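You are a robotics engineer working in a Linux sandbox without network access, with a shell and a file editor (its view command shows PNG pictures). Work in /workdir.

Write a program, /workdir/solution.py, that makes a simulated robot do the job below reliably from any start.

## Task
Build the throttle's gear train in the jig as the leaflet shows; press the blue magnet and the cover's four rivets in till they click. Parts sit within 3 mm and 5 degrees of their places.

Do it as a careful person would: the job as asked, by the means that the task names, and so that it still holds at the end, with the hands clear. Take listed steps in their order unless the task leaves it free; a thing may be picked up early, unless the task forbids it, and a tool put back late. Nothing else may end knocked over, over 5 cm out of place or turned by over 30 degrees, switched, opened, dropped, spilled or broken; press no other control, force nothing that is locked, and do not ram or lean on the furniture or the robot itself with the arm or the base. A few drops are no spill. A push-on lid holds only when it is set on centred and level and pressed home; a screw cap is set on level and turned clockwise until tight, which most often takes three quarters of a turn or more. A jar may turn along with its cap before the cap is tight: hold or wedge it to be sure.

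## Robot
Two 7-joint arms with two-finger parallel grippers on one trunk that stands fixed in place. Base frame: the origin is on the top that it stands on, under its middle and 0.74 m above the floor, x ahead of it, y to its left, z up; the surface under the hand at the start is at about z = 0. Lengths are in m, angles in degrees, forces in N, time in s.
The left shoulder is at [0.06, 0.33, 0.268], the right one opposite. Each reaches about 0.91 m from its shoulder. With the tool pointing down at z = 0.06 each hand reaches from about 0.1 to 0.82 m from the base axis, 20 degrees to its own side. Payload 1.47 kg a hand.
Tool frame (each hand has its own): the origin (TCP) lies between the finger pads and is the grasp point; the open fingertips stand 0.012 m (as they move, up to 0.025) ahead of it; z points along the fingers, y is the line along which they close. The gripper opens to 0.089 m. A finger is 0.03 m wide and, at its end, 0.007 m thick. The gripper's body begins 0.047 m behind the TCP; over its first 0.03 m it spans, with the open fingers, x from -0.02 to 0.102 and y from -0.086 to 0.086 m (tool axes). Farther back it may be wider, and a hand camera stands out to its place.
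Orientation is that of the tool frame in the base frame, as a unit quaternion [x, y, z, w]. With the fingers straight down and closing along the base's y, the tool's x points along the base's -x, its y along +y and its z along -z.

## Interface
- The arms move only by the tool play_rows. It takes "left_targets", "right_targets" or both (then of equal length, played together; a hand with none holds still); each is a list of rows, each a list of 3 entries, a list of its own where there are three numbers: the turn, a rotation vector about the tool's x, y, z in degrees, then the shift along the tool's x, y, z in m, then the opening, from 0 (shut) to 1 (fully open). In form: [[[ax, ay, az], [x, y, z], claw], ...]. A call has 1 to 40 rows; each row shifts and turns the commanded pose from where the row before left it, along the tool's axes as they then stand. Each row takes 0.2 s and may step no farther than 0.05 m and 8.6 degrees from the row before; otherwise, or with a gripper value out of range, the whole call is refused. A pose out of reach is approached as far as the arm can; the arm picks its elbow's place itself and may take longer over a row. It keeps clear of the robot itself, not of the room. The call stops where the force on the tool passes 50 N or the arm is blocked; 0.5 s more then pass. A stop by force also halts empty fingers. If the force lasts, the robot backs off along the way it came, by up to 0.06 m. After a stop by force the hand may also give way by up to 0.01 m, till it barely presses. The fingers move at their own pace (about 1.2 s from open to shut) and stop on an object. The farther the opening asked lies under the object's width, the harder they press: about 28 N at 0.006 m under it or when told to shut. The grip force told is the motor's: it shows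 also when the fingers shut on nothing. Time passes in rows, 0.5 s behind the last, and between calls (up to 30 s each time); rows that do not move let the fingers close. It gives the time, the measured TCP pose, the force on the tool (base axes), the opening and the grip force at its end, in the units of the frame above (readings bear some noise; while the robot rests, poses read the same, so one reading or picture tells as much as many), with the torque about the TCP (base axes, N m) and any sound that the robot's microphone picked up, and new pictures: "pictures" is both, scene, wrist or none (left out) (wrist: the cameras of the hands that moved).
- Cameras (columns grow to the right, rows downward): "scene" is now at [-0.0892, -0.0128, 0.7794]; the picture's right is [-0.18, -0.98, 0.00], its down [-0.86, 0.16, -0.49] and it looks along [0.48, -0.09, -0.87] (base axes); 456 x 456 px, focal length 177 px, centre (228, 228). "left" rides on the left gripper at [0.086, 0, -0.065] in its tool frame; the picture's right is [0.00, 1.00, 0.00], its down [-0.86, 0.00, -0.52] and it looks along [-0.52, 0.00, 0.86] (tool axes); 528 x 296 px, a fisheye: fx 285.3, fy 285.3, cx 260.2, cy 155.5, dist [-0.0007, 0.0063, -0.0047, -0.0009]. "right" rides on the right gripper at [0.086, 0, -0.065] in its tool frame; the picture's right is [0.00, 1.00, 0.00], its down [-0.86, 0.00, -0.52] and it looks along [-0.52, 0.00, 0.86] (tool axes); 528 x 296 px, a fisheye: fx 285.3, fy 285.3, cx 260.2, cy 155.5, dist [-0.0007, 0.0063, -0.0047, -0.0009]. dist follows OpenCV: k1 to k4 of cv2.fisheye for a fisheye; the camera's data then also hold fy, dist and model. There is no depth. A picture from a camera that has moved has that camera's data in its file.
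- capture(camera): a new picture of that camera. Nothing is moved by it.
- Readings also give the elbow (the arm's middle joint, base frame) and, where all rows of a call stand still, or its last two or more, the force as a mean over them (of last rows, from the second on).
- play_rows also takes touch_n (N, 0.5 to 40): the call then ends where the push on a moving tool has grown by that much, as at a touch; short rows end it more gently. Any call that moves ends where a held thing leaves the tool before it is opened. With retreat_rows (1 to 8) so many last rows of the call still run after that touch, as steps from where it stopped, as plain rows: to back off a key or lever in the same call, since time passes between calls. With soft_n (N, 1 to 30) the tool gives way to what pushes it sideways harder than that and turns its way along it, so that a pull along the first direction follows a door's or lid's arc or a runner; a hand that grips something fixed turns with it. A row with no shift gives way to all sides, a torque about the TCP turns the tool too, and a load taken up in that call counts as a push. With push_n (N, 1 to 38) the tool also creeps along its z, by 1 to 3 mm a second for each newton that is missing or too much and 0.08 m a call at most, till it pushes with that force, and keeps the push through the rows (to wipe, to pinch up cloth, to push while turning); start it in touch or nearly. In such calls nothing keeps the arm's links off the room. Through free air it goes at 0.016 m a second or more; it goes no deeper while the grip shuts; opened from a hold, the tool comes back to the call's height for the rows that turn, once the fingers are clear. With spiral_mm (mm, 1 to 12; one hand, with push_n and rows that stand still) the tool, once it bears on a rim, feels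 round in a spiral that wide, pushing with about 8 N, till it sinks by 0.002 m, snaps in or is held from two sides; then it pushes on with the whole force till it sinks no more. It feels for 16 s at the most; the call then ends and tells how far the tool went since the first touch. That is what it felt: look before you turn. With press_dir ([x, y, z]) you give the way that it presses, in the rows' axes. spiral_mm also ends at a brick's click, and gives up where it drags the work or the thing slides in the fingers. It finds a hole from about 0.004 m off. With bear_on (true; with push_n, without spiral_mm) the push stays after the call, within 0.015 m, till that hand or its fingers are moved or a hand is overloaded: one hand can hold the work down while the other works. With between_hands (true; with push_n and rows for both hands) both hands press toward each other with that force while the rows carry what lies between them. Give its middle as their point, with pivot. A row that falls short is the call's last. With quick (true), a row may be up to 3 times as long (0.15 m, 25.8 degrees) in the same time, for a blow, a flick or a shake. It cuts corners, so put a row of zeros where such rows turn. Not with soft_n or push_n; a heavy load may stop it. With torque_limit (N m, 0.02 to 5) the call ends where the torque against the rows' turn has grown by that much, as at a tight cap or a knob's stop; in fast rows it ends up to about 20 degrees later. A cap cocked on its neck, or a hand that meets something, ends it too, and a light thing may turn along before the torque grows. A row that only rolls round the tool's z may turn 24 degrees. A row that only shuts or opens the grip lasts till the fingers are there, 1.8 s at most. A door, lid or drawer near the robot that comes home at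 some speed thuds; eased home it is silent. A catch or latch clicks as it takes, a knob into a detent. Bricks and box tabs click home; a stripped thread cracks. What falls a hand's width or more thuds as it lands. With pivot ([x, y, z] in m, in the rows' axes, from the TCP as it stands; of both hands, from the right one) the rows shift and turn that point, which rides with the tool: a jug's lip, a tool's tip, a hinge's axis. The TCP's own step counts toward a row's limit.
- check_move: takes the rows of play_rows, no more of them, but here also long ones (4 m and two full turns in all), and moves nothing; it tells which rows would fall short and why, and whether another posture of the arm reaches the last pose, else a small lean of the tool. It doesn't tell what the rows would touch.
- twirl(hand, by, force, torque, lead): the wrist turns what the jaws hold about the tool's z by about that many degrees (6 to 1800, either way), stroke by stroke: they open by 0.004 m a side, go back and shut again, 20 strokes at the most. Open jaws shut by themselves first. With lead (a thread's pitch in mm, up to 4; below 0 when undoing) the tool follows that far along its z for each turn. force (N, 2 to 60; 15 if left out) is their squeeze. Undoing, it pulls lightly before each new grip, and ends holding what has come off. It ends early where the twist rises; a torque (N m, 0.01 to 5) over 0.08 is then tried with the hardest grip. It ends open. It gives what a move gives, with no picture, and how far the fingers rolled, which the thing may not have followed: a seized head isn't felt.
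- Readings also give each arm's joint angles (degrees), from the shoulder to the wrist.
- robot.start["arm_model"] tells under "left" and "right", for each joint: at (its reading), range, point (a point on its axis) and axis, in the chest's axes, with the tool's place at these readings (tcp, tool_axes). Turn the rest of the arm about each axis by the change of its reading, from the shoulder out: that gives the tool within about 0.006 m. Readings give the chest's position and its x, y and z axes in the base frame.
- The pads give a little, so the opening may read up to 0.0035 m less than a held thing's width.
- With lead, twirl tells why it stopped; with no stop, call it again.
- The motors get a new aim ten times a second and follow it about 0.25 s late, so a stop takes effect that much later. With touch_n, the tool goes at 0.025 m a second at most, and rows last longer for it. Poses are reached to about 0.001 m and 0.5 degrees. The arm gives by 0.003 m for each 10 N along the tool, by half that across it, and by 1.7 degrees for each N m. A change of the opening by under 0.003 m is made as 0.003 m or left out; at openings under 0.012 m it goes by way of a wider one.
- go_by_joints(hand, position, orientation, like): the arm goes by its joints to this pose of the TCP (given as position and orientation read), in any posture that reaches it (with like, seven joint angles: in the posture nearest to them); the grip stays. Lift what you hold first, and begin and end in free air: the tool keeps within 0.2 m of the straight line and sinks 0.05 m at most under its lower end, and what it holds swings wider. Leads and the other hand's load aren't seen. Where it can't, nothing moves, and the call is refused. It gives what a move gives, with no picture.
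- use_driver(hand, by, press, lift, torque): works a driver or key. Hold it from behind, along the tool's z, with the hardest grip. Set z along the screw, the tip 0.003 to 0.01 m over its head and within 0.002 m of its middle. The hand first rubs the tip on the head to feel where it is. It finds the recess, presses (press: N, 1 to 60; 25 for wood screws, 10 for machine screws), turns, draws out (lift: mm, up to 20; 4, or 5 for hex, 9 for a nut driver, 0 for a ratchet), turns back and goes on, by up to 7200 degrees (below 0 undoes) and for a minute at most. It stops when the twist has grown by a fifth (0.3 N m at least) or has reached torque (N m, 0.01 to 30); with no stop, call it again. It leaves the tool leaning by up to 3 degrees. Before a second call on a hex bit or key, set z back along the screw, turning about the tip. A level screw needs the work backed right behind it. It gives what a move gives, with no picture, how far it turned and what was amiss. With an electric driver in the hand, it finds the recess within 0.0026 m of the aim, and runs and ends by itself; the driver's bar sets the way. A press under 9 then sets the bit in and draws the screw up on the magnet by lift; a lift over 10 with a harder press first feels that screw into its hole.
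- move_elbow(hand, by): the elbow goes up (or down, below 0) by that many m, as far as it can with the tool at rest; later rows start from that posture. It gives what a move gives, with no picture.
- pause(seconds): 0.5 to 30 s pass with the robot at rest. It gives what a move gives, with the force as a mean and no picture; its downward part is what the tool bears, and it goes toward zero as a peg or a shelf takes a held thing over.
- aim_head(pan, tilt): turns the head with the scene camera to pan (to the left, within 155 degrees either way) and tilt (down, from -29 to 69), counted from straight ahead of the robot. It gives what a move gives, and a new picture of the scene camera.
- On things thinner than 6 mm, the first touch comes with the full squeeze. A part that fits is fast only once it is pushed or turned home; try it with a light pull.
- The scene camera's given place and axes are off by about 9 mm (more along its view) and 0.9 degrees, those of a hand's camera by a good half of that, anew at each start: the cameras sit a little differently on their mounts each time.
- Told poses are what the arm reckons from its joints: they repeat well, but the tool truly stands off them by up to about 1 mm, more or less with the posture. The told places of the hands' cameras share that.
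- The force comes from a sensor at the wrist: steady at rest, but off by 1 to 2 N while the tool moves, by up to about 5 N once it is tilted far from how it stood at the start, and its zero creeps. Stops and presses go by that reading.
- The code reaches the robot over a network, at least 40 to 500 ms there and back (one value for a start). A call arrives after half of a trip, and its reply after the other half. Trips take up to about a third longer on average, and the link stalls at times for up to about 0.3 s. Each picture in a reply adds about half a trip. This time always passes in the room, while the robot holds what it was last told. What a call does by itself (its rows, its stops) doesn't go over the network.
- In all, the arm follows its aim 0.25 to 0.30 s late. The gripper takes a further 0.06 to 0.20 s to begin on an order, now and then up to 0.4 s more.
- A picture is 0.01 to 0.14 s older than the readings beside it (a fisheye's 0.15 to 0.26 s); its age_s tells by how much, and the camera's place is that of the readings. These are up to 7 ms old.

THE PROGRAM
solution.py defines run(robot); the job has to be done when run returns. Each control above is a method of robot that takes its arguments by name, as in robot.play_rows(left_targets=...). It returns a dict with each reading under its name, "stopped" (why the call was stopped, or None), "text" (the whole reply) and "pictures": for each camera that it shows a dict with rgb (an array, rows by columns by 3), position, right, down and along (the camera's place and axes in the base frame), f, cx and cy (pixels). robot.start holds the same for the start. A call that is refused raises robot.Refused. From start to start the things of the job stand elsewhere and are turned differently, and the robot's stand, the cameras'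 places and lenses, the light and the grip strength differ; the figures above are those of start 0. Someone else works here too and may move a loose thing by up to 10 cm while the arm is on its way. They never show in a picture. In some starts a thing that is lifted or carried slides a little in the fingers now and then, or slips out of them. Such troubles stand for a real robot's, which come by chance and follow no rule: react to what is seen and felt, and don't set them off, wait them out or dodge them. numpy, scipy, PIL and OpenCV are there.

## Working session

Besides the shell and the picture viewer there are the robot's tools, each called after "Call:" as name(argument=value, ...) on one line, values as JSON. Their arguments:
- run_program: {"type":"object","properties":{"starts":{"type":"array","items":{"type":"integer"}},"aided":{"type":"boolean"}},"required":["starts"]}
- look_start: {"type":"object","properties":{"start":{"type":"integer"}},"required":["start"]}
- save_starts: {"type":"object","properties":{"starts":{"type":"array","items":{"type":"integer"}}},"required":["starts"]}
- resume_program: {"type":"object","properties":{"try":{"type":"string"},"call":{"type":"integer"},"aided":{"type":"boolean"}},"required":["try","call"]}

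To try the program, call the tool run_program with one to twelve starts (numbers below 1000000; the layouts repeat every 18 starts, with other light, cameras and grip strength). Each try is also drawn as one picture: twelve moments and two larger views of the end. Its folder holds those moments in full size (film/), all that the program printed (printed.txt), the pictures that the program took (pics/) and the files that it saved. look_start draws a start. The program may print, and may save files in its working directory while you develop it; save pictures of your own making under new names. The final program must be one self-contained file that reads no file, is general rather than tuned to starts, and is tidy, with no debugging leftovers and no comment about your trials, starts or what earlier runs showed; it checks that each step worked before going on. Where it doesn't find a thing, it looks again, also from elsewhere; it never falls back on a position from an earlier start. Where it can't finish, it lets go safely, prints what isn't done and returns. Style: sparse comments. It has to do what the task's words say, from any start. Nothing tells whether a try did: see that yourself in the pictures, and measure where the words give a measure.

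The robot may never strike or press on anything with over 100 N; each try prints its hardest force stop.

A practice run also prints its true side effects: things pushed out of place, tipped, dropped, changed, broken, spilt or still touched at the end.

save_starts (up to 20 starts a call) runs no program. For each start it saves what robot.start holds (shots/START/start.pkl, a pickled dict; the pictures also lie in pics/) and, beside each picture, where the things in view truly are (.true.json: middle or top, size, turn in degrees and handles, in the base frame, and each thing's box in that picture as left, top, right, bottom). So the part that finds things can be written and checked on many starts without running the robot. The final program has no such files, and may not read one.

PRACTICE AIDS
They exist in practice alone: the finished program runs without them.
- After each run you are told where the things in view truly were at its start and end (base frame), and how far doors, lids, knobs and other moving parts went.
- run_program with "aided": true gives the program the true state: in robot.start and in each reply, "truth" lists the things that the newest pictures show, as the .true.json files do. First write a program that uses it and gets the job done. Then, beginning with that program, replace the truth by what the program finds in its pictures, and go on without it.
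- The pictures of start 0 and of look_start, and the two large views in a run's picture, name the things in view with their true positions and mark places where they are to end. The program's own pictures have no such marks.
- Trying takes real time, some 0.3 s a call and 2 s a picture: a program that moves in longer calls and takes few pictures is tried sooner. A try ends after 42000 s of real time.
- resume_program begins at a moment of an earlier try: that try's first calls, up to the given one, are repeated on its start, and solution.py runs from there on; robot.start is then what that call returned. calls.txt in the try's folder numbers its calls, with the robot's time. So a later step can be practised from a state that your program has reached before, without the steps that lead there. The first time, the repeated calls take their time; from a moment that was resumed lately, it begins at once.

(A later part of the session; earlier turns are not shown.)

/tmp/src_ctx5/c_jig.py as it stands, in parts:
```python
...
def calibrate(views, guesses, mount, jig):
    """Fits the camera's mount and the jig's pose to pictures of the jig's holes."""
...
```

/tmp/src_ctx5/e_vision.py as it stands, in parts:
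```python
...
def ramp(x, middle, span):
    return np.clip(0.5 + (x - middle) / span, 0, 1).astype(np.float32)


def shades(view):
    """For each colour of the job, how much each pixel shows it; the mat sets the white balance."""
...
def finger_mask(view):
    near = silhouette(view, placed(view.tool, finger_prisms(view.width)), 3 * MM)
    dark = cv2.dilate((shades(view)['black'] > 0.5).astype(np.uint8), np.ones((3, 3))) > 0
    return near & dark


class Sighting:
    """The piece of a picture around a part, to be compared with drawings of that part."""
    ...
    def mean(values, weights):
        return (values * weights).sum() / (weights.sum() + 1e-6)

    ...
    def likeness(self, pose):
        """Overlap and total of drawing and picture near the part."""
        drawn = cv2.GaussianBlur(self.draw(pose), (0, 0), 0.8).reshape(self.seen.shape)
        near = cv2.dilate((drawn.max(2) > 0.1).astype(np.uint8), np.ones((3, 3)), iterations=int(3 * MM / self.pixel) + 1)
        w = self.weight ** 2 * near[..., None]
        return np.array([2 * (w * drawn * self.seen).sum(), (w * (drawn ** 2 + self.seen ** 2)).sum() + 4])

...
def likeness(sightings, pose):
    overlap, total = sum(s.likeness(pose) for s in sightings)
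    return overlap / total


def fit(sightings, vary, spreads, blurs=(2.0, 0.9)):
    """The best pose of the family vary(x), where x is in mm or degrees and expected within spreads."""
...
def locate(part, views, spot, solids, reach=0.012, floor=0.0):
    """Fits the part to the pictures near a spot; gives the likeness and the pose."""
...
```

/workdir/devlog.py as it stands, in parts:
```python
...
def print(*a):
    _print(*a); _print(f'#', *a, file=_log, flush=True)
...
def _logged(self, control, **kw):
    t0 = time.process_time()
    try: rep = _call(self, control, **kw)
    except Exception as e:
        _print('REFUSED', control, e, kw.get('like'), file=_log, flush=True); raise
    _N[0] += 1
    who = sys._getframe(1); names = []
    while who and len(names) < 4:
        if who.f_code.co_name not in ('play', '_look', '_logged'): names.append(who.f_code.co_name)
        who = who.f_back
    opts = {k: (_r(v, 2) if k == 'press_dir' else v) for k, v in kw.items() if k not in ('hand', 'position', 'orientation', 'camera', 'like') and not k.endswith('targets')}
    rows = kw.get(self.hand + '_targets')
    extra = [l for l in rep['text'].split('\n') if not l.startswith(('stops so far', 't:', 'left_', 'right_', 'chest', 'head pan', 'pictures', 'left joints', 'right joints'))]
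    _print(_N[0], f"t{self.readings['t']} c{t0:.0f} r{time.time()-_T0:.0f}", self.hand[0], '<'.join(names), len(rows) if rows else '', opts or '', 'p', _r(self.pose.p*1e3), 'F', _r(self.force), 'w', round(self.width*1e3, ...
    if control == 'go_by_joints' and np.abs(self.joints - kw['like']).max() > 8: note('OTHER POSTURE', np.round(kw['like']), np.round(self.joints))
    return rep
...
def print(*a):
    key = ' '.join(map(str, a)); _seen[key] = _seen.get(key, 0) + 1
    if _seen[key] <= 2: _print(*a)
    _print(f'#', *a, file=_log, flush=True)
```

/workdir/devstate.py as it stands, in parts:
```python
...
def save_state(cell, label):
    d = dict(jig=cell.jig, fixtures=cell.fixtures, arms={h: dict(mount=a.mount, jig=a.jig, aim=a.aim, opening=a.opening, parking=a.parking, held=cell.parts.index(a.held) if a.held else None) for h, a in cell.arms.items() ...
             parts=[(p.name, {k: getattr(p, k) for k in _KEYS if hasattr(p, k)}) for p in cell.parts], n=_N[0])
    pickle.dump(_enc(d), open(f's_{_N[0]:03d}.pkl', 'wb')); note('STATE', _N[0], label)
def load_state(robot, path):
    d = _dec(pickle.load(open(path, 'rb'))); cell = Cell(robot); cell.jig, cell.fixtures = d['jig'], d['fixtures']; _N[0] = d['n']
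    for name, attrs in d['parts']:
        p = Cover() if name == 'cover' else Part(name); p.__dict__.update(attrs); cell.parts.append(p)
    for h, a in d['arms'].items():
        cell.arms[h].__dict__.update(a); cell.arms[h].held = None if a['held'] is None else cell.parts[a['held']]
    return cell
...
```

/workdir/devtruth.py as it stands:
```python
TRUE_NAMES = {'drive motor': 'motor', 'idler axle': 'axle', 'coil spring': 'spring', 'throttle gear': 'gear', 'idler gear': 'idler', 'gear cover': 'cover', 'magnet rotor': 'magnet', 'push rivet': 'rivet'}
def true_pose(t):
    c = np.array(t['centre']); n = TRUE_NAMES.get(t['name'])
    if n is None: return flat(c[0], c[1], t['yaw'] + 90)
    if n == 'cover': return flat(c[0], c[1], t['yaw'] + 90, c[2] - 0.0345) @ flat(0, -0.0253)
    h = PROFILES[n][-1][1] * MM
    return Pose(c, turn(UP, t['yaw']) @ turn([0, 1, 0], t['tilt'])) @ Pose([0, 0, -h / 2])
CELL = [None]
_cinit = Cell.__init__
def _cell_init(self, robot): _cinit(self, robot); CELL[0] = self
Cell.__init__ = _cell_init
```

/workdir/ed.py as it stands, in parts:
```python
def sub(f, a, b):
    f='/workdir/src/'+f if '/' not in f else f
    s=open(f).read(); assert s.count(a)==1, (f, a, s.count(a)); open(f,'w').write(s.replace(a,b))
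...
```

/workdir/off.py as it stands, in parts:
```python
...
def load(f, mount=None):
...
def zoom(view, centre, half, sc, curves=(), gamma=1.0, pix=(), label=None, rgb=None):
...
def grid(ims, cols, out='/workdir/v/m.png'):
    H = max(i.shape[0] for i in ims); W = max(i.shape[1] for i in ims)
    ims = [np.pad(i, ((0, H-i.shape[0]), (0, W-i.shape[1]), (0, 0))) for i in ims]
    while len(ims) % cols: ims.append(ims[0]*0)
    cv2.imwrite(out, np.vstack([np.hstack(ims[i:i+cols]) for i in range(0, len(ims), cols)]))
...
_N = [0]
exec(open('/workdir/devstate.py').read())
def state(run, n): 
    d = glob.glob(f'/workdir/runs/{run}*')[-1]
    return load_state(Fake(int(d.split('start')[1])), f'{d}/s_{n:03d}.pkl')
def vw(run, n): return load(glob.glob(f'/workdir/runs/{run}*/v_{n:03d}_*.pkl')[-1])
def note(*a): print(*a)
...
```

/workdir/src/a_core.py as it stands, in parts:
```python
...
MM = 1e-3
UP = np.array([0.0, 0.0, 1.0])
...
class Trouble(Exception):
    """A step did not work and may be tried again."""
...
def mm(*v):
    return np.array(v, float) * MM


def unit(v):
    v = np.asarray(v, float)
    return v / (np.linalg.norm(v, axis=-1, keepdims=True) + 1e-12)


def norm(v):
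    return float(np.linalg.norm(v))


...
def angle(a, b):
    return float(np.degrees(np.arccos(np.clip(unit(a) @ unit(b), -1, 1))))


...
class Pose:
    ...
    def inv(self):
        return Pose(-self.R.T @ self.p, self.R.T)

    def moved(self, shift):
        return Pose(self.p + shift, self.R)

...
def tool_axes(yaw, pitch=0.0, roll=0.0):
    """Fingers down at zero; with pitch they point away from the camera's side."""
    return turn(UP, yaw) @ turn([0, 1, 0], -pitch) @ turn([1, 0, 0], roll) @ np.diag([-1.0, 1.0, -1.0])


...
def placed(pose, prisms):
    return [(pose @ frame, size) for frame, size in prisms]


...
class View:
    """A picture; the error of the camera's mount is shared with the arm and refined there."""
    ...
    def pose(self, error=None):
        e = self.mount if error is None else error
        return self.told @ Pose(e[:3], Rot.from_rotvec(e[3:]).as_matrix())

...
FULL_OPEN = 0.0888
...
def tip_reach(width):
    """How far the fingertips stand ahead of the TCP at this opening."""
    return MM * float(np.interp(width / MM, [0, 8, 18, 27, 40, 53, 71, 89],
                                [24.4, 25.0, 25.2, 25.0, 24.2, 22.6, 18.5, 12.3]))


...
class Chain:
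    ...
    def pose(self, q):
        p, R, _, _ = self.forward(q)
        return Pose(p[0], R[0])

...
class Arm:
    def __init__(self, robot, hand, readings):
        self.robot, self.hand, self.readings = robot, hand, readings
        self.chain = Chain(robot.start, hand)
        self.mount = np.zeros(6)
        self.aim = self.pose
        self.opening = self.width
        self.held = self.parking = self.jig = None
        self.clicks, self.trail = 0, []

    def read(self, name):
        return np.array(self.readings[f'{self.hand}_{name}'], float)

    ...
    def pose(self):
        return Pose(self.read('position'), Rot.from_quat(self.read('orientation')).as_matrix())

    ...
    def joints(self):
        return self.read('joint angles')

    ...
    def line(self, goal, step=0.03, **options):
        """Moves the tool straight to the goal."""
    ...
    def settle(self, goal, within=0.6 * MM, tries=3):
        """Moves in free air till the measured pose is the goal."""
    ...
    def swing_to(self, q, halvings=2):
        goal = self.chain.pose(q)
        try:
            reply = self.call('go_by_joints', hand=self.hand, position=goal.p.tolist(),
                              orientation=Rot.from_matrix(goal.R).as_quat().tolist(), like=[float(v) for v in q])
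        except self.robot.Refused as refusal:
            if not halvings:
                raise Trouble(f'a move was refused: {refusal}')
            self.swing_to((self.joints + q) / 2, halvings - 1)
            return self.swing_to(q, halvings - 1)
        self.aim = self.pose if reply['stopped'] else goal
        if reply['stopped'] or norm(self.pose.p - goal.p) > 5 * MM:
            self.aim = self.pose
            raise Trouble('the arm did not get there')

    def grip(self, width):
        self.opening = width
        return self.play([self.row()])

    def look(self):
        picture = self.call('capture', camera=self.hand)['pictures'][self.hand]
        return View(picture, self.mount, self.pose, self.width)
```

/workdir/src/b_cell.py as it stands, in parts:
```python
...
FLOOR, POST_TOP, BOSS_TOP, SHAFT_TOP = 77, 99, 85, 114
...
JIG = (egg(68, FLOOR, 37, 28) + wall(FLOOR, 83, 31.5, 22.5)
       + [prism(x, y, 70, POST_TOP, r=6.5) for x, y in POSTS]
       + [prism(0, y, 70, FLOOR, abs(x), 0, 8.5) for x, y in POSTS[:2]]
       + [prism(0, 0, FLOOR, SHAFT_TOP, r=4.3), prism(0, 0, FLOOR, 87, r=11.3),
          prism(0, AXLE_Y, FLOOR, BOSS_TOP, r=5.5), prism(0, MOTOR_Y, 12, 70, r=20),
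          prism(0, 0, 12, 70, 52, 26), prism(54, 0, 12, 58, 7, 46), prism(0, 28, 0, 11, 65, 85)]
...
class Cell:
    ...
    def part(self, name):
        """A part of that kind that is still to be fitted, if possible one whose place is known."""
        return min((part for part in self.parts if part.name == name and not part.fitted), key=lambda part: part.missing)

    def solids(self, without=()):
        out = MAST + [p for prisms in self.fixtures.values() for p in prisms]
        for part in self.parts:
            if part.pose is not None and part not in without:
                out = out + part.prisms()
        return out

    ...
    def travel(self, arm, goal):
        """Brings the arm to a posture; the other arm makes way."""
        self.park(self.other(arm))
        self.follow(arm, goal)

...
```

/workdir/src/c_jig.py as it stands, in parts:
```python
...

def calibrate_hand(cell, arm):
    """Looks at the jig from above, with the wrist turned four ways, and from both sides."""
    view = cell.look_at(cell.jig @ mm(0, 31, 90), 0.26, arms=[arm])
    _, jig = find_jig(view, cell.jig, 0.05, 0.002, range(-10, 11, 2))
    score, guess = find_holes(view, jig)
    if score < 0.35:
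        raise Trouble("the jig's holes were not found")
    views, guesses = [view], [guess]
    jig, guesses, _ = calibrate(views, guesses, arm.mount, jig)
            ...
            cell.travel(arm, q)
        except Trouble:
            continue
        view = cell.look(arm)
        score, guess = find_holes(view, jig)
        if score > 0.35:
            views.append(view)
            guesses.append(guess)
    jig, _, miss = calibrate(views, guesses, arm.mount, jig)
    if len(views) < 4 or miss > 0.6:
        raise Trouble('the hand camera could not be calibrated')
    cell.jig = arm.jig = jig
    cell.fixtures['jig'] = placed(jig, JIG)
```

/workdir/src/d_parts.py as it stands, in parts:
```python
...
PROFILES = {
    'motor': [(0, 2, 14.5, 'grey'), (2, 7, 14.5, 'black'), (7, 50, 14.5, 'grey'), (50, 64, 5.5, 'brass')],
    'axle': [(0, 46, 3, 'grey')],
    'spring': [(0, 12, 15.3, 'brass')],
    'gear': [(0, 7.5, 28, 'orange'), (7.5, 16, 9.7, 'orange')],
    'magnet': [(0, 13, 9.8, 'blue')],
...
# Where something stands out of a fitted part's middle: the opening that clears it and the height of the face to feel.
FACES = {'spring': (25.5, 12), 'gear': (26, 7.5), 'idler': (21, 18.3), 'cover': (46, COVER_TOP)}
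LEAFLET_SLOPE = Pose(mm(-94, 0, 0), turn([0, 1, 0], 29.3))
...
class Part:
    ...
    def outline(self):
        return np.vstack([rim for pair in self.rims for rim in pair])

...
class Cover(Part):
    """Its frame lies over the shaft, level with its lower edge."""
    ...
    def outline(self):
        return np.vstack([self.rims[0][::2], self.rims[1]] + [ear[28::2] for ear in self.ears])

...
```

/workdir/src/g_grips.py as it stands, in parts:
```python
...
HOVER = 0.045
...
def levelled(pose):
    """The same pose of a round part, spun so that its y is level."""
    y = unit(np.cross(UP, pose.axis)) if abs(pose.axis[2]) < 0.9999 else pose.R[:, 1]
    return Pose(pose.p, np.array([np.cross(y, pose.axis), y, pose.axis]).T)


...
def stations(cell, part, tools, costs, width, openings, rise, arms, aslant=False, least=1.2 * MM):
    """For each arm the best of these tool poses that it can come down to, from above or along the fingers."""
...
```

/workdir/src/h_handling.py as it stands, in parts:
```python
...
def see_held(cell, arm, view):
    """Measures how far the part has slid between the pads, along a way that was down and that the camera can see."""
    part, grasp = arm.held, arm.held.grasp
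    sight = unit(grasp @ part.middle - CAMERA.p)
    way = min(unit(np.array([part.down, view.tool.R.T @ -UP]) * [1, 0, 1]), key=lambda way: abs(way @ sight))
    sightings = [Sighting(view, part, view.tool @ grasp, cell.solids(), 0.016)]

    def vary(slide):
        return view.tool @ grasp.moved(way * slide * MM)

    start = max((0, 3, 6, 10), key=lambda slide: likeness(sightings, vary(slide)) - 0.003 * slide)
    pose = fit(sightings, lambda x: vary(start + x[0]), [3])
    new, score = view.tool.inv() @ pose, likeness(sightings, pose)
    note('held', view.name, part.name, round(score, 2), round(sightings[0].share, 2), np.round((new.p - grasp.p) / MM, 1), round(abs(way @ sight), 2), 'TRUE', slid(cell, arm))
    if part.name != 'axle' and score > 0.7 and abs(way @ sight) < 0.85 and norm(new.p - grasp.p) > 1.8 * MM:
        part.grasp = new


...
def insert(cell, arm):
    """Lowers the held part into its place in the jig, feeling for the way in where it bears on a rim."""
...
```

View /workdir/v/m.png

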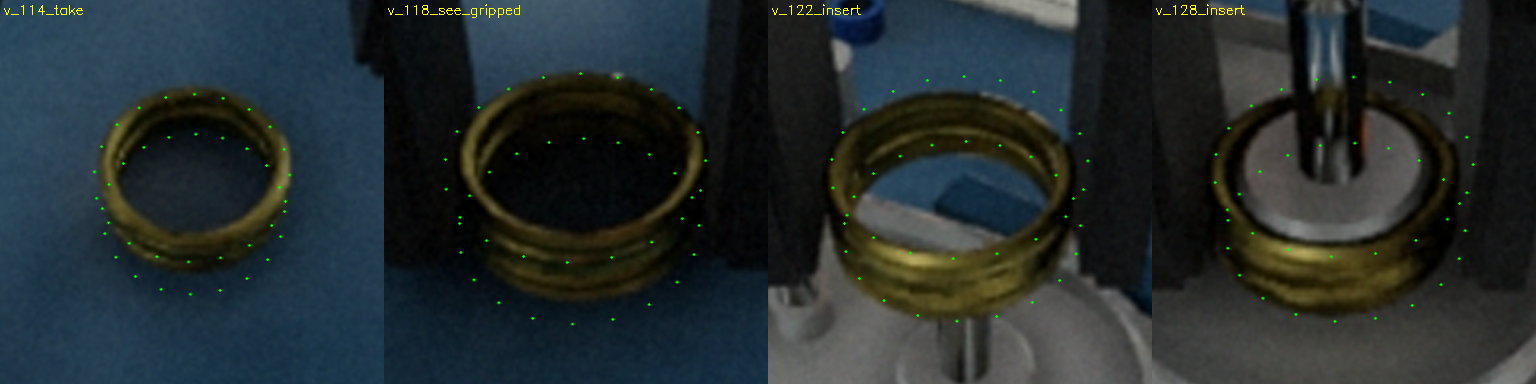

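```bash
cd /workdir && cat > /tmp/e4.py <<'E'
import sys; sys.path.insert(0,'/workdir')
from ed import *
sub('d_parts.py',"'gear': (26, 7.5), 'idler': (21, 18.3)","'gear': (26, 6.3), 'idler': (21, 18)")
sub('a_core.py',"""        self.mount = np.zeros(6)
        self.aim = self.pose
""","""        self.mount, self.offset = np.zeros(6), np.zeros(3)
        self.aim = self.pose
""")
sub('a_core.py',"return Pose(self.read('position'), Rot","return Pose(self.read('position') + self.offset, Rot")
sub('a_core.py',"position=goal.p.tolist(),","position=(goal.p - self.offset).tolist(),")
sub('a_core.py',"""        return View(picture, self.mount, self.pose, self.width)
""","""        return View(dict(picture, position=picture['position'] + self.offset), self.mount, self.pose, self.width)

    def correct(self, shift):
        \"\"\"Takes account of the tool standing off its told place by that much.\"\"\"
        self.offset += shift
        self.chain.points += shift
        self.chain.tool, self.aim = self.chain.tool.moved(shift), self.aim.moved(shift)
""")
sub('c_jig.py',"def calibrate_hand(cell, arm):",'''def feel_level(cell, arm):
    """Touches one of the jig's posts; gives how much higher the fingertips stand than the arm tells."""
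    tools = [Pose(cell.jig @ mm(x, y, POST_TOP + 4) + UP * tip_reach(0), tool_axes(yaw))
             for x, y in POSTS for yaw in range(0, 360, 30)]
    found = stations(cell, None, tools, np.zeros(len(tools)), 0.0, [0.0], 0.04, [arm])
    if not found:
        return 0.0
    tool = found[0].tool
    arm.grip(0)
    cell.travel(arm, found[0].posture)
    arm.settle(tool.moved(UP * 0.01))
    touched = arm.line(tool.moved(-UP * 0.011), 0.0015, touch_n=4)['stopped']
    rise = (tool.p - arm.pose.p)[2] - 4 * MM
    arm.line(tool.moved(UP * HOVER), 0.01)
    arm.grip(FULL_OPEN)
    note('level', arm.hand, round(rise / MM, 1), bool(touched))
    return rise if touched and abs(rise) < 5 * MM else 0.0


def calibrate_hand(cell, arm):''')
sub('c_jig.py','''    jig, _, miss = calibrate(views, guesses, arm.mount, jig)
    if len(views) < 4 or miss > 0.6:
        raise Trouble('the hand camera could not be calibrated')
    cell.jig = arm.jig = jig
    cell.fixtures['jig'] = placed(jig, JIG)
''','''    jig, guesses, miss = calibrate(views, guesses, arm.mount, jig)
    if len(views) < 4 or miss > 0.6:
        raise Trouble('the hand camera could not be calibrated')
    cell.jig, cell.fixtures['jig'] = jig, placed(jig, JIG)
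    shift = UP * feel_level(cell, arm)
    arm.correct(shift)
    for view in views:
        view.told, view.tool = view.told.moved(shift), view.tool.moved(shift)
    cell.jig = arm.jig = calibrate(views, [guess.moved(shift) for guess in guesses], arm.mount, jig)[0]
''')
sub('h_handling.py',"if part.name != 'axle' and score > 0.7 and abs(way @ sight) < 0.85 and norm(new.p - grasp.p) > 1.8 * MM:","if sightings[0].share > 0.3 and score > 0.7 and abs(way @ sight) < 0.85 and norm(new.p - grasp.p) > 1.8 * MM:")
sub('/workdir/devlog.py',"np.abs(self.joints - kw['like']).max() > 8:","np.abs(self.joints - kw['like']).max() > 8 and abs(self.joints[1]) > 6:")
sub('/workdir/devstate.py',"dict(mount=a.mount, jig=a.jig,","dict(mount=a.mount, offset=a.offset, jig=a.jig,")
sub('/workdir/devstate.py',"        cell.arms[h].__dict__.update(a);","        cell.arms[h].correct(a.pop('offset', np.zeros(3))); cell.arms[h].__dict__.update(a);")
E
python3 /tmp/e4.py; ls runs/030_start36/ | grep "v_2[0-4]"; cat > t28.py <<'E'
from off import *
ims=[]
cell=state('030_start36',206) if glob.glob('runs/030_start36/s_206*') else None
for f in sorted(glob.glob('runs/030_start36/v_2[0-3]*'))[1:]:
    v=load(f)
    t=[t for t in v.truth if t['name']=='idler gear']
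    if not t: continue
    c=np.array(t[0]['centre'])
    a=zoom(v,c,55,2.4,label=v.name); w=zoom(v,c,55,2.4,rgb=(np.dstack([shades(v)['white']]*3)*255).astype(np.uint8))
    ims.append(np.vstack([a,w]))
grid(ims[:10],5)
E
python3 t28.py; ls runs/030_start36/s_*
```

```text
v_208_press.pkl
v_210_inspect.pkl
v_212_inspect.pkl
v_217_take.pkl
v_222_inspect.pkl
v_224_inspect.pkl
v_226_take.pkl
v_228_seek.pkl
v_230_inspect.pkl
v_232_inspect.pkl
v_234_take.pkl
v_238_see_gripped.pkl
v_242_insert.pkl
runs/030_start36/s_044.pkl
runs/030_start36/s_073.pkl
runs/030_start36/s_105.pkl
runs/030_start36/s_134.pkl
runs/030_start36/s_166.pkl
runs/030_start36/s_208.pkl
runs/030_start36/s_220.pkl
runs/030_start36/s_226.pkl
runs/030_start36/s_259.pkl
runs/030_start36/s_291.pkl
runs/030_start36/s_310.pkl
runs/030_start36/s_347.pkl
runs/030_start36/s_368.pkl
runs/030_start36/s_405.pkl
runs/030_start36/s_438.pkl
```

View /workdir/v/m.png

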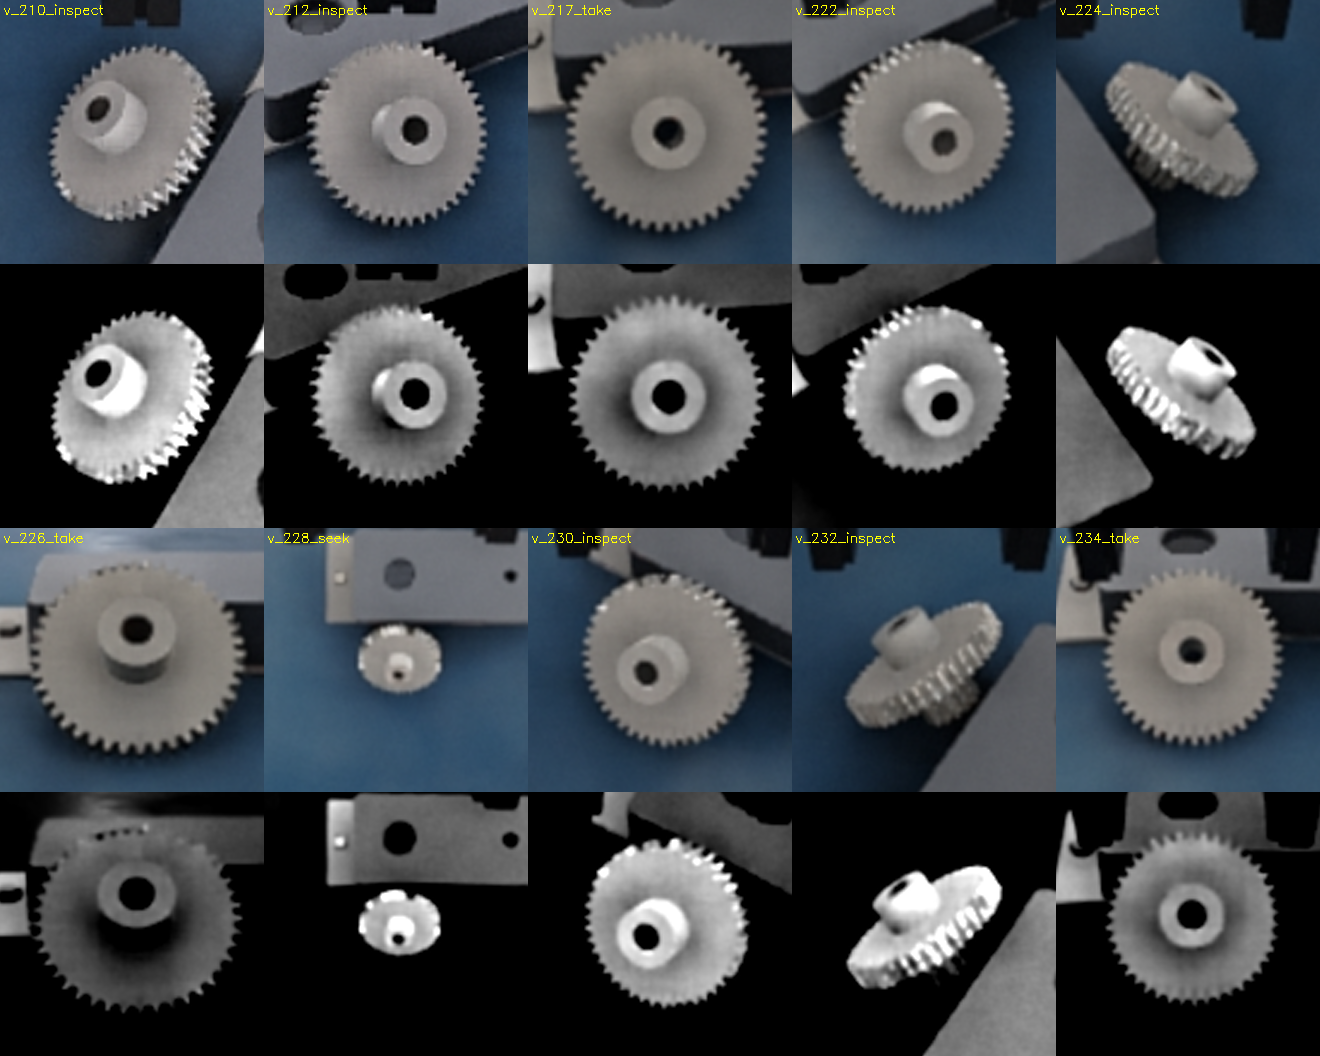

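```bash
cd /workdir && grep -n "cover\|STATE 2[4-9]" runs/030_start40/log.txt | cut -c1-150 | head -20; cat > t28.py <<'E'
from off import *
ims=[]
for f in sorted(glob.glob('runs/030_start40/v_2[5-7]*')):
    v=load(f)
    t=[t for t in v.truth if t['name']=='gear cover']
    if not t: continue
    c=np.array(t[0]['centre']); P=true_pose(t[0]); s=shades(v)
    a=zoom(v,c,125,1.1,[P@Cover().outline()],label=v.name,gamma=0.7); w=zoom(v,c,125,1.1,rgb=(np.dstack([s['black'],s['white'],finger_mask(v)])*255).astype(np.uint8))
    ims.append(np.vstack([a,w]))
grid(ims[:10],5)
E
python3 t28.py
```

```text
337:# STATE 247 cover
343:# inspect cover 0.96 err [ 0.4 -0.3 -0.5] tilt 0/0 yaw -113/157.0
348:# hover cover 0.78 0.96 [-1.11 36.92  0.  ] err [ 10.3 -51.4  -0.5] tilt 0/0 yaw -111/157.0 True
349:# cover: the cover has moved
350:# STATE 255 cover
355:# inspect cover 0.71 err [  2.2 -22.6  -0.5] tilt 0/0 yaw -56/157.0
356:# shoved cover 0.81 [-0.  9.  0.] err [  2.  -13.5  -0.5] tilt 0/0 yaw -56/157.0
364:# hover cover 0.79 0.95 [-0.21 -0.1  -0.  ] err [  1.8 -13.6  -0.5] tilt 0/0 yaw -57/157.0 True
367:# cover: the fingers met something
368:268 t502.2 c51 r525 r line<recover<fit_part<run 5  p [144.8, -46.6, 138.7] F [0.4, -0.1, 0.1] w 30.7 g 0.1  
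369:# STATE 268 cover
374:# inspect cover 0.96 err [-1.2 -0.1 -0.5] tilt 0/0 yaw -113/158.0
379:# hover cover 0.98 0.97 [ 0.91  0.11 -0.  ] err [-0.3  0.  -0.5] tilt 0/0 yaw -113/158.0 True
386:# gripped v_281_see_gripped cover 0.98 0.82 [ 0.3 -0.   0. ] TRUE [-0.3 -0.8 -0.5] tilt 0/0
391:# held v_284_insert cover 0.98 0.46 [-0.   0.   0.2] 0.8 TRUE [-0.2  1.2 -0.4] tilt 0/0
399:# down cover [0.2 0.1 0.6]
405:# seated cover 0.96 0.35 [([-0.0, 26.7, 113.0], 0, -90.0)]
410:# press touch cover [0.  0.7 0.2]
```

View /workdir/v/m.png

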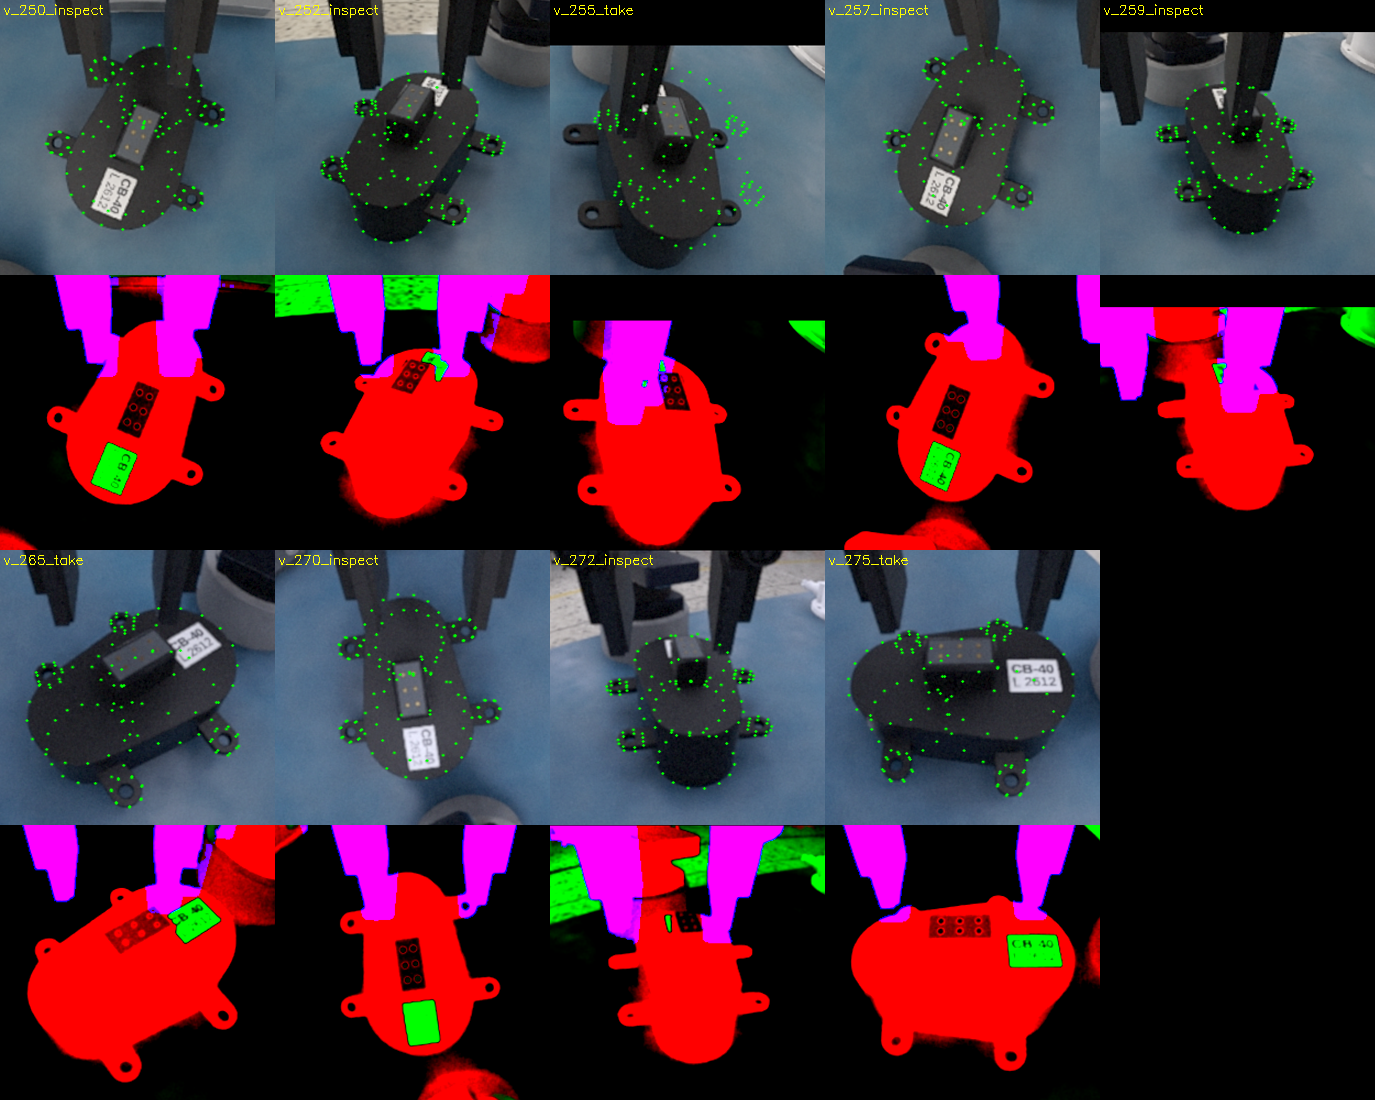

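```bash
cd /workdir && cat > t29.py <<'E'
# offline test of close fits on saved views: t29.py NAME [run prefixes]
from off import *
import re, os
name=sys.argv[1]; pre=sys.argv[2:] or ['022','023','024','03']
if os.environ.get('PATCH'): exec(open(os.environ['PATCH']).read())
def truth_of(v,c):
    T=[t for t in v.truth or [] if TRUE_NAMES.get(t['name'])==name]
    return min(T,key=lambda t:norm(np.array(t['centre'])-c)) if T else None
for d in sorted(x for p in pre for x in glob.glob(f'runs/{p}*')):
    run=d.split('/')[1]; st=None; last=[]; n=0; out=[]; cell=None
    for l in open(d+'/log.txt'):
        w=l.split()
        if w[0].isdigit(): n=int(w[0]); last=last[-1:]+[n] if 'taken' in l else last
        elif w[:2]==['#','STATE']: st=int(w[2])
        elif w[0]=='#' and len(w)>2 and name in w[2:4] and w[1] in ('inspect','hover','gripped','held'):
            try:
                if w[1]=='inspect':
                    cell=state(run,st); views=[vw(run,k) for k in last]
                    t=truth_of(views[-1],views[-1].told@mm(0,0,170)); t0=truth_of(views[0],np.array(t['centre']))
                    if norm(np.array(t['centre'])-t0['centre'])>0.003: continue
                    part=min((p for p in cell.parts if p.name==name and not p.fitted),key=lambda p:1 if p.pose is None else norm(p.pose.p-t['centre']))
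                    c=np.array(t['centre']); solids=cell.solids([part])
                    score,pose=locate(part,views,c+mm(3,-3,0),solids)
                    ss=[Sighting(v,part,pose,solids) for v in views]
                    mid=part.middle if part.profile else mm(0,25.3,34.5)
                    e=(pose@mid-c)/MM; part.pose=levelled(pose) if part.profile else pose
                    out.append(f"I {min([score]+[likeness([s],pose) for s in ss if s.share>.4]):.2f} {norm(e[:2]):.1f} {angle(pose.axis,UP):.0f}/{t['tilt']}")
                elif cell is not None:
                    v=vw(run,last[-1]); t=truth_of(v,part.pose.p if w[1]=='hover' else v.tool.p); c=np.array(t['centre'])
                    if w[1]=='held': P=v.tool@grasp; P=P.moved(c-P@mid); solids=cell.solids([part])
                    else: P=part.pose.moved(c-part.pose@mid); grasp=v.tool.inv()@P
                    s=Sighting(v,part,P,solids,0.012); along=unit((c-v.eye)*[1,1,0]) if w[1]!='held' else UP
                    f=fit([s],lambda x:P.moved(along*(x[0]+2)*MM),[10])
                    out.append(f"{w[1][:2]} {likeness([s],f):.2f} {(f.p-P.p)@along/MM:.1f}")
            except Exception as ex: out.append(f'{w[1]}?')
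    if out: print(run,' | '.join(out),flush=True)
E
time python3 t29.py idler
```

```text
022_start1 I 0.92 1.4 0/0 | ho 0.92 -0.5 | he 0.58 1.0 | he 0.42 2.2 | he 0.40 2.6 | I 0.96 0.7 0/0 | ho 0.95 0.7 | he 0.46 2.4 | he 0.37 2.0 | he 0.30 -1.1
022_start4 I 0.96 1.3 0/0 | ho 0.96 -0.3 | he 0.53 0.1 | he 0.63 -2.0 | he 0.74 -2.9
023_start14 I 0.95 0.6 0/0 | ho 0.96 -0.8 | he 0.56 -1.2 | he 0.67 -4.6 | he 0.39 1.2
023_start16 I 0.98 1.2 0/0 | ho 0.93 -1.6 | he 0.58 3.2 | he 0.81 -0.9 | he 0.43 -3.2 | I 0.70 1.4 147/145 | I 0.83 1.1 147/145
023_start7 I 0.96 1.5 0/0 | ho 0.98 -1.6 | he 0.73 2.0 | he 0.55 -3.0 | he 0.70 -4.1 | I 0.96 0.9 0/0 | ho 0.95 -0.7 | he 0.61 -0.9 | he 0.76 -4.2 | he 0.44 1.5
023_start9 I 0.97 1.3 0/0 | ho 0.97 -1.9 | he 0.23 1.5 | he 0.19 2.0 | he 0.25 -5.3
024_start0 I 0.67 3.1 0/42 | ho 0.83 -2.7 | I 0.90 2.0 42/42 | ho 0.44 23.2 | gr 0.24 2.6 | he 0.46 0.7
024_start14 I 0.95 0.8 0/0 | ho 0.96 -0.6 | gr 0.55 -0.2 | he 0.41 -0.0
024_start16 I 0.96 0.8 0/0 | ho 0.98 -0.6 | gr 0.03 8.8 | he 0.68 3.0
024_start7 I 0.97 1.2 0/0 | ho 0.98 -1.8 | gr 0.59 3.6 | he 0.53 0.9
030_start36 I 0.71 3.3 0/42 | ho 0.71 0.6 | I 0.83 2.6 42/42 | ho 0.39 24.7 | I 0.90 2.6 42/42 | ho 0.67 7.4 | gr 0.40 27.1 | he 0.47 3.1
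030_start38 I 0.96 1.1 0/0 | ho 0.96 0.2 | gr 0.35 3.3 | he 0.43 0.1
030_start40 I 0.95 1.9 0/0 | ho 0.94 -1.4 | gr 0.02 16.3 | he 0.35 1.4 | I 0.94 1.6 0/0 | ho 0.97 -2.0 | gr 0.42 0.9 | he 0.37 -1.3
030_start43 I 0.96 1.9 0/0 | ho 0.95 1.0 | I 0.97 2.0 0/0 | ho 0.98 -2.7 | gr 0.52 2.0 | he 0.31 0.8
030_start47 I 0.96 0.9 0/0 | ho 0.96 -1.5 | gr 0.39 29.4 | he 0.64 13.8
real	0m18.557s
user	0m29.706s
sys	0m0.201s
```

```bash
cd /workdir && cat > /tmp/p1.py <<'E'
_sh=shades
def shades(view):
    s=_sh(view)
    if 'ivory' not in s:
        r, g, b = view.rgb.astype(np.float32).transpose(2, 0, 1)
        mat = (b > 1.3 * r) & (g > 1.1 * r) & (b > g) & (b < 1.7 * g) & (g > 25)
        gain = [48, 76, 96] / np.median(view.rgb[mat], 0) if mat.mean() > 0.03 else 1
        colour = cv2.GaussianBlur((view.rgb * gain).astype(np.float32), (0, 0), 0.6)
        r, g, b = colour.transpose(2, 0, 1)
        warmth = (r - b) / (r + b + 20); s['warmth']=warmth; s['g']=g
        s['ivory']=ramp(warmth,-0.06,0.14)*(1-ramp(warmth,0.17,0.1))*ramp(g,48,28)
    return s
PROFILES['idler']=[(0, 12, 6.9, 'ivory'), (12, 18.3, 20, 'ivory'), (18.3, 27, 7.2, 'ivory')]
PLAIN=PLAIN+('ivory',)
E
cat > t28.py <<'E'
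from off import *
exec(open('/tmp/p1.py').read())
ims=[]
for run,n in (('030_start36',226),('030_start36',238),('030_start36',242),('030_start38',211),('030_start40',150),('030_start47',227),('030_start47',231),('030_start43',238)):
    v=vw(run,n)
    t=[t for t in v.truth if t['name']=='idler gear']
    c=np.array(t[0]['centre']); s=shades(v)
    g=lambda a: zoom(v,c,85,1.05,rgb=(np.dstack([np.clip(a,0,1)]*3)*255).astype(np.uint8))
    ims.append(np.vstack([zoom(v,c,85,1.05,label=v.name),g(s['white']),g(s['ivory']),g(s['warmth']*3+0.5)]))
grid(ims,8)
E
python3 t28.py
```

```text
(no output)
```

View /workdir/v/m.png

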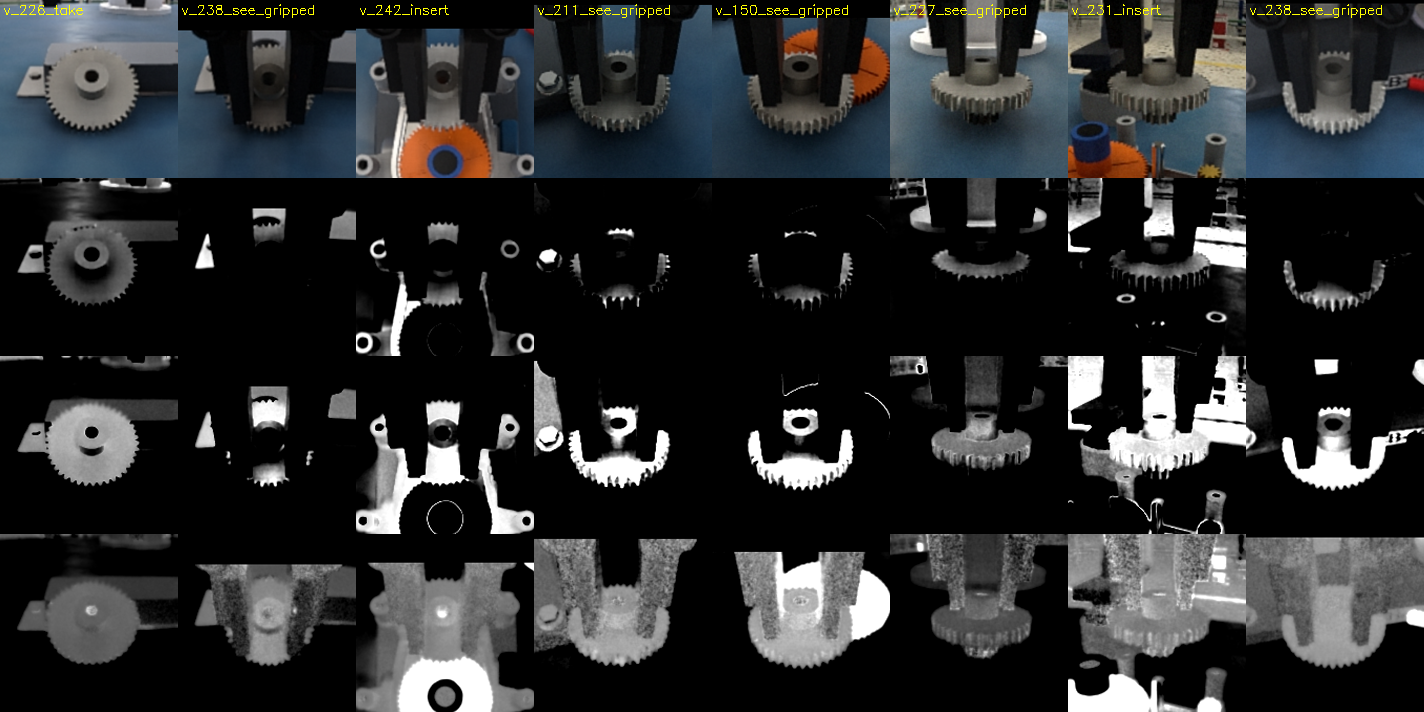

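```bash
cd /workdir && for v in "-0.06,0.14|48,28" "-0.1,0.14|40,24" "-0.13,0.14|36,20"; do a=${v%|*}; b=${v#*|}; sed "s/ramp(warmth,-0.06,0.14)/ramp(warmth,$a)/; s/ramp(g,48,28)/ramp(g,$b)/" /tmp/p1.py > /tmp/p2.py; echo "== $v"; PATCH=/tmp/p2.py python3 t29.py idler 023_start16 023_start9 024 03; done
```

```text
== -0.06,0.14|48,28
023_start16 inspect? | hover? | held? | held? | held? | inspect? | inspect?
023_start9 inspect? | hover? | held? | held? | held?
024_start0 inspect? | hover? | inspect? | hover? | gripped? | held?
024_start14 inspect? | hover? | gripped? | held?
024_start16 inspect? | hover? | gripped? | held?
024_start7 inspect? | hover? | gripped? | held?
030_start36 inspect? | hover? | inspect? | hover? | inspect? | hover? | gripped? | held?
030_start38 inspect? | hover? | gripped? | held?
030_start40 inspect? | hover? | gripped? | held? | inspect? | hover? | gripped? | held?
030_start43 inspect? | hover? | inspect? | hover? | gripped? | held?
030_start47 inspect? | hover? | gripped? | held?
== -0.1,0.14|40,24
023_start16 inspect? | hover? | held? | held? | held? | inspect? | inspect?
023_start9 inspect? | hover? | held? | held? | held?
024_start0 inspect? | hover? | inspect? | hover? | gripped? | held?
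024_start14 inspect? | hover? | gripped? | held?
024_start16 inspect? | hover? | gripped? | held?
024_start7 inspect? | hover? | gripped? | held?
030_start36 inspect? | hover? | inspect? | hover? | inspect? | hover? | gripped? | held?
030_start38 inspect? | hover? | gripped? | held?
030_start40 inspect? | hover? | gripped? | held? | inspect? | hover? | gripped? | held?
030_start43 inspect? | hover? | inspect? | hover? | gripped? | held?
030_start47 inspect? | hover? | gripped? | held?
== -0.13,0.14|36,20
023_start16 inspect? | hover? | held? | held? | held? | inspect? | inspect?
023_start9 inspect? | hover? | held? | held? | held?
024_start0 inspect? | hover? | inspect? | hover? | gripped? | held?
024_start14 inspect? | hover? | gripped? | held?
024_start16 inspect? | hover? | gripped? | held?
024_start7 inspect? | hover? | gripped? | held?
030_start36 inspect? | hover? | inspect? | hover? | inspect? | hover? | gripped? | held?
030_start38 inspect? | hover? | gripped? | held?
030_start40 inspect? | hover? | gripped? | held? | inspect? | hover? | gripped? | held?
030_start43 inspect? | hover? | inspect? | hover? | gripped? | held?
030_start47 inspect? | hover? | gripped? | held?
```

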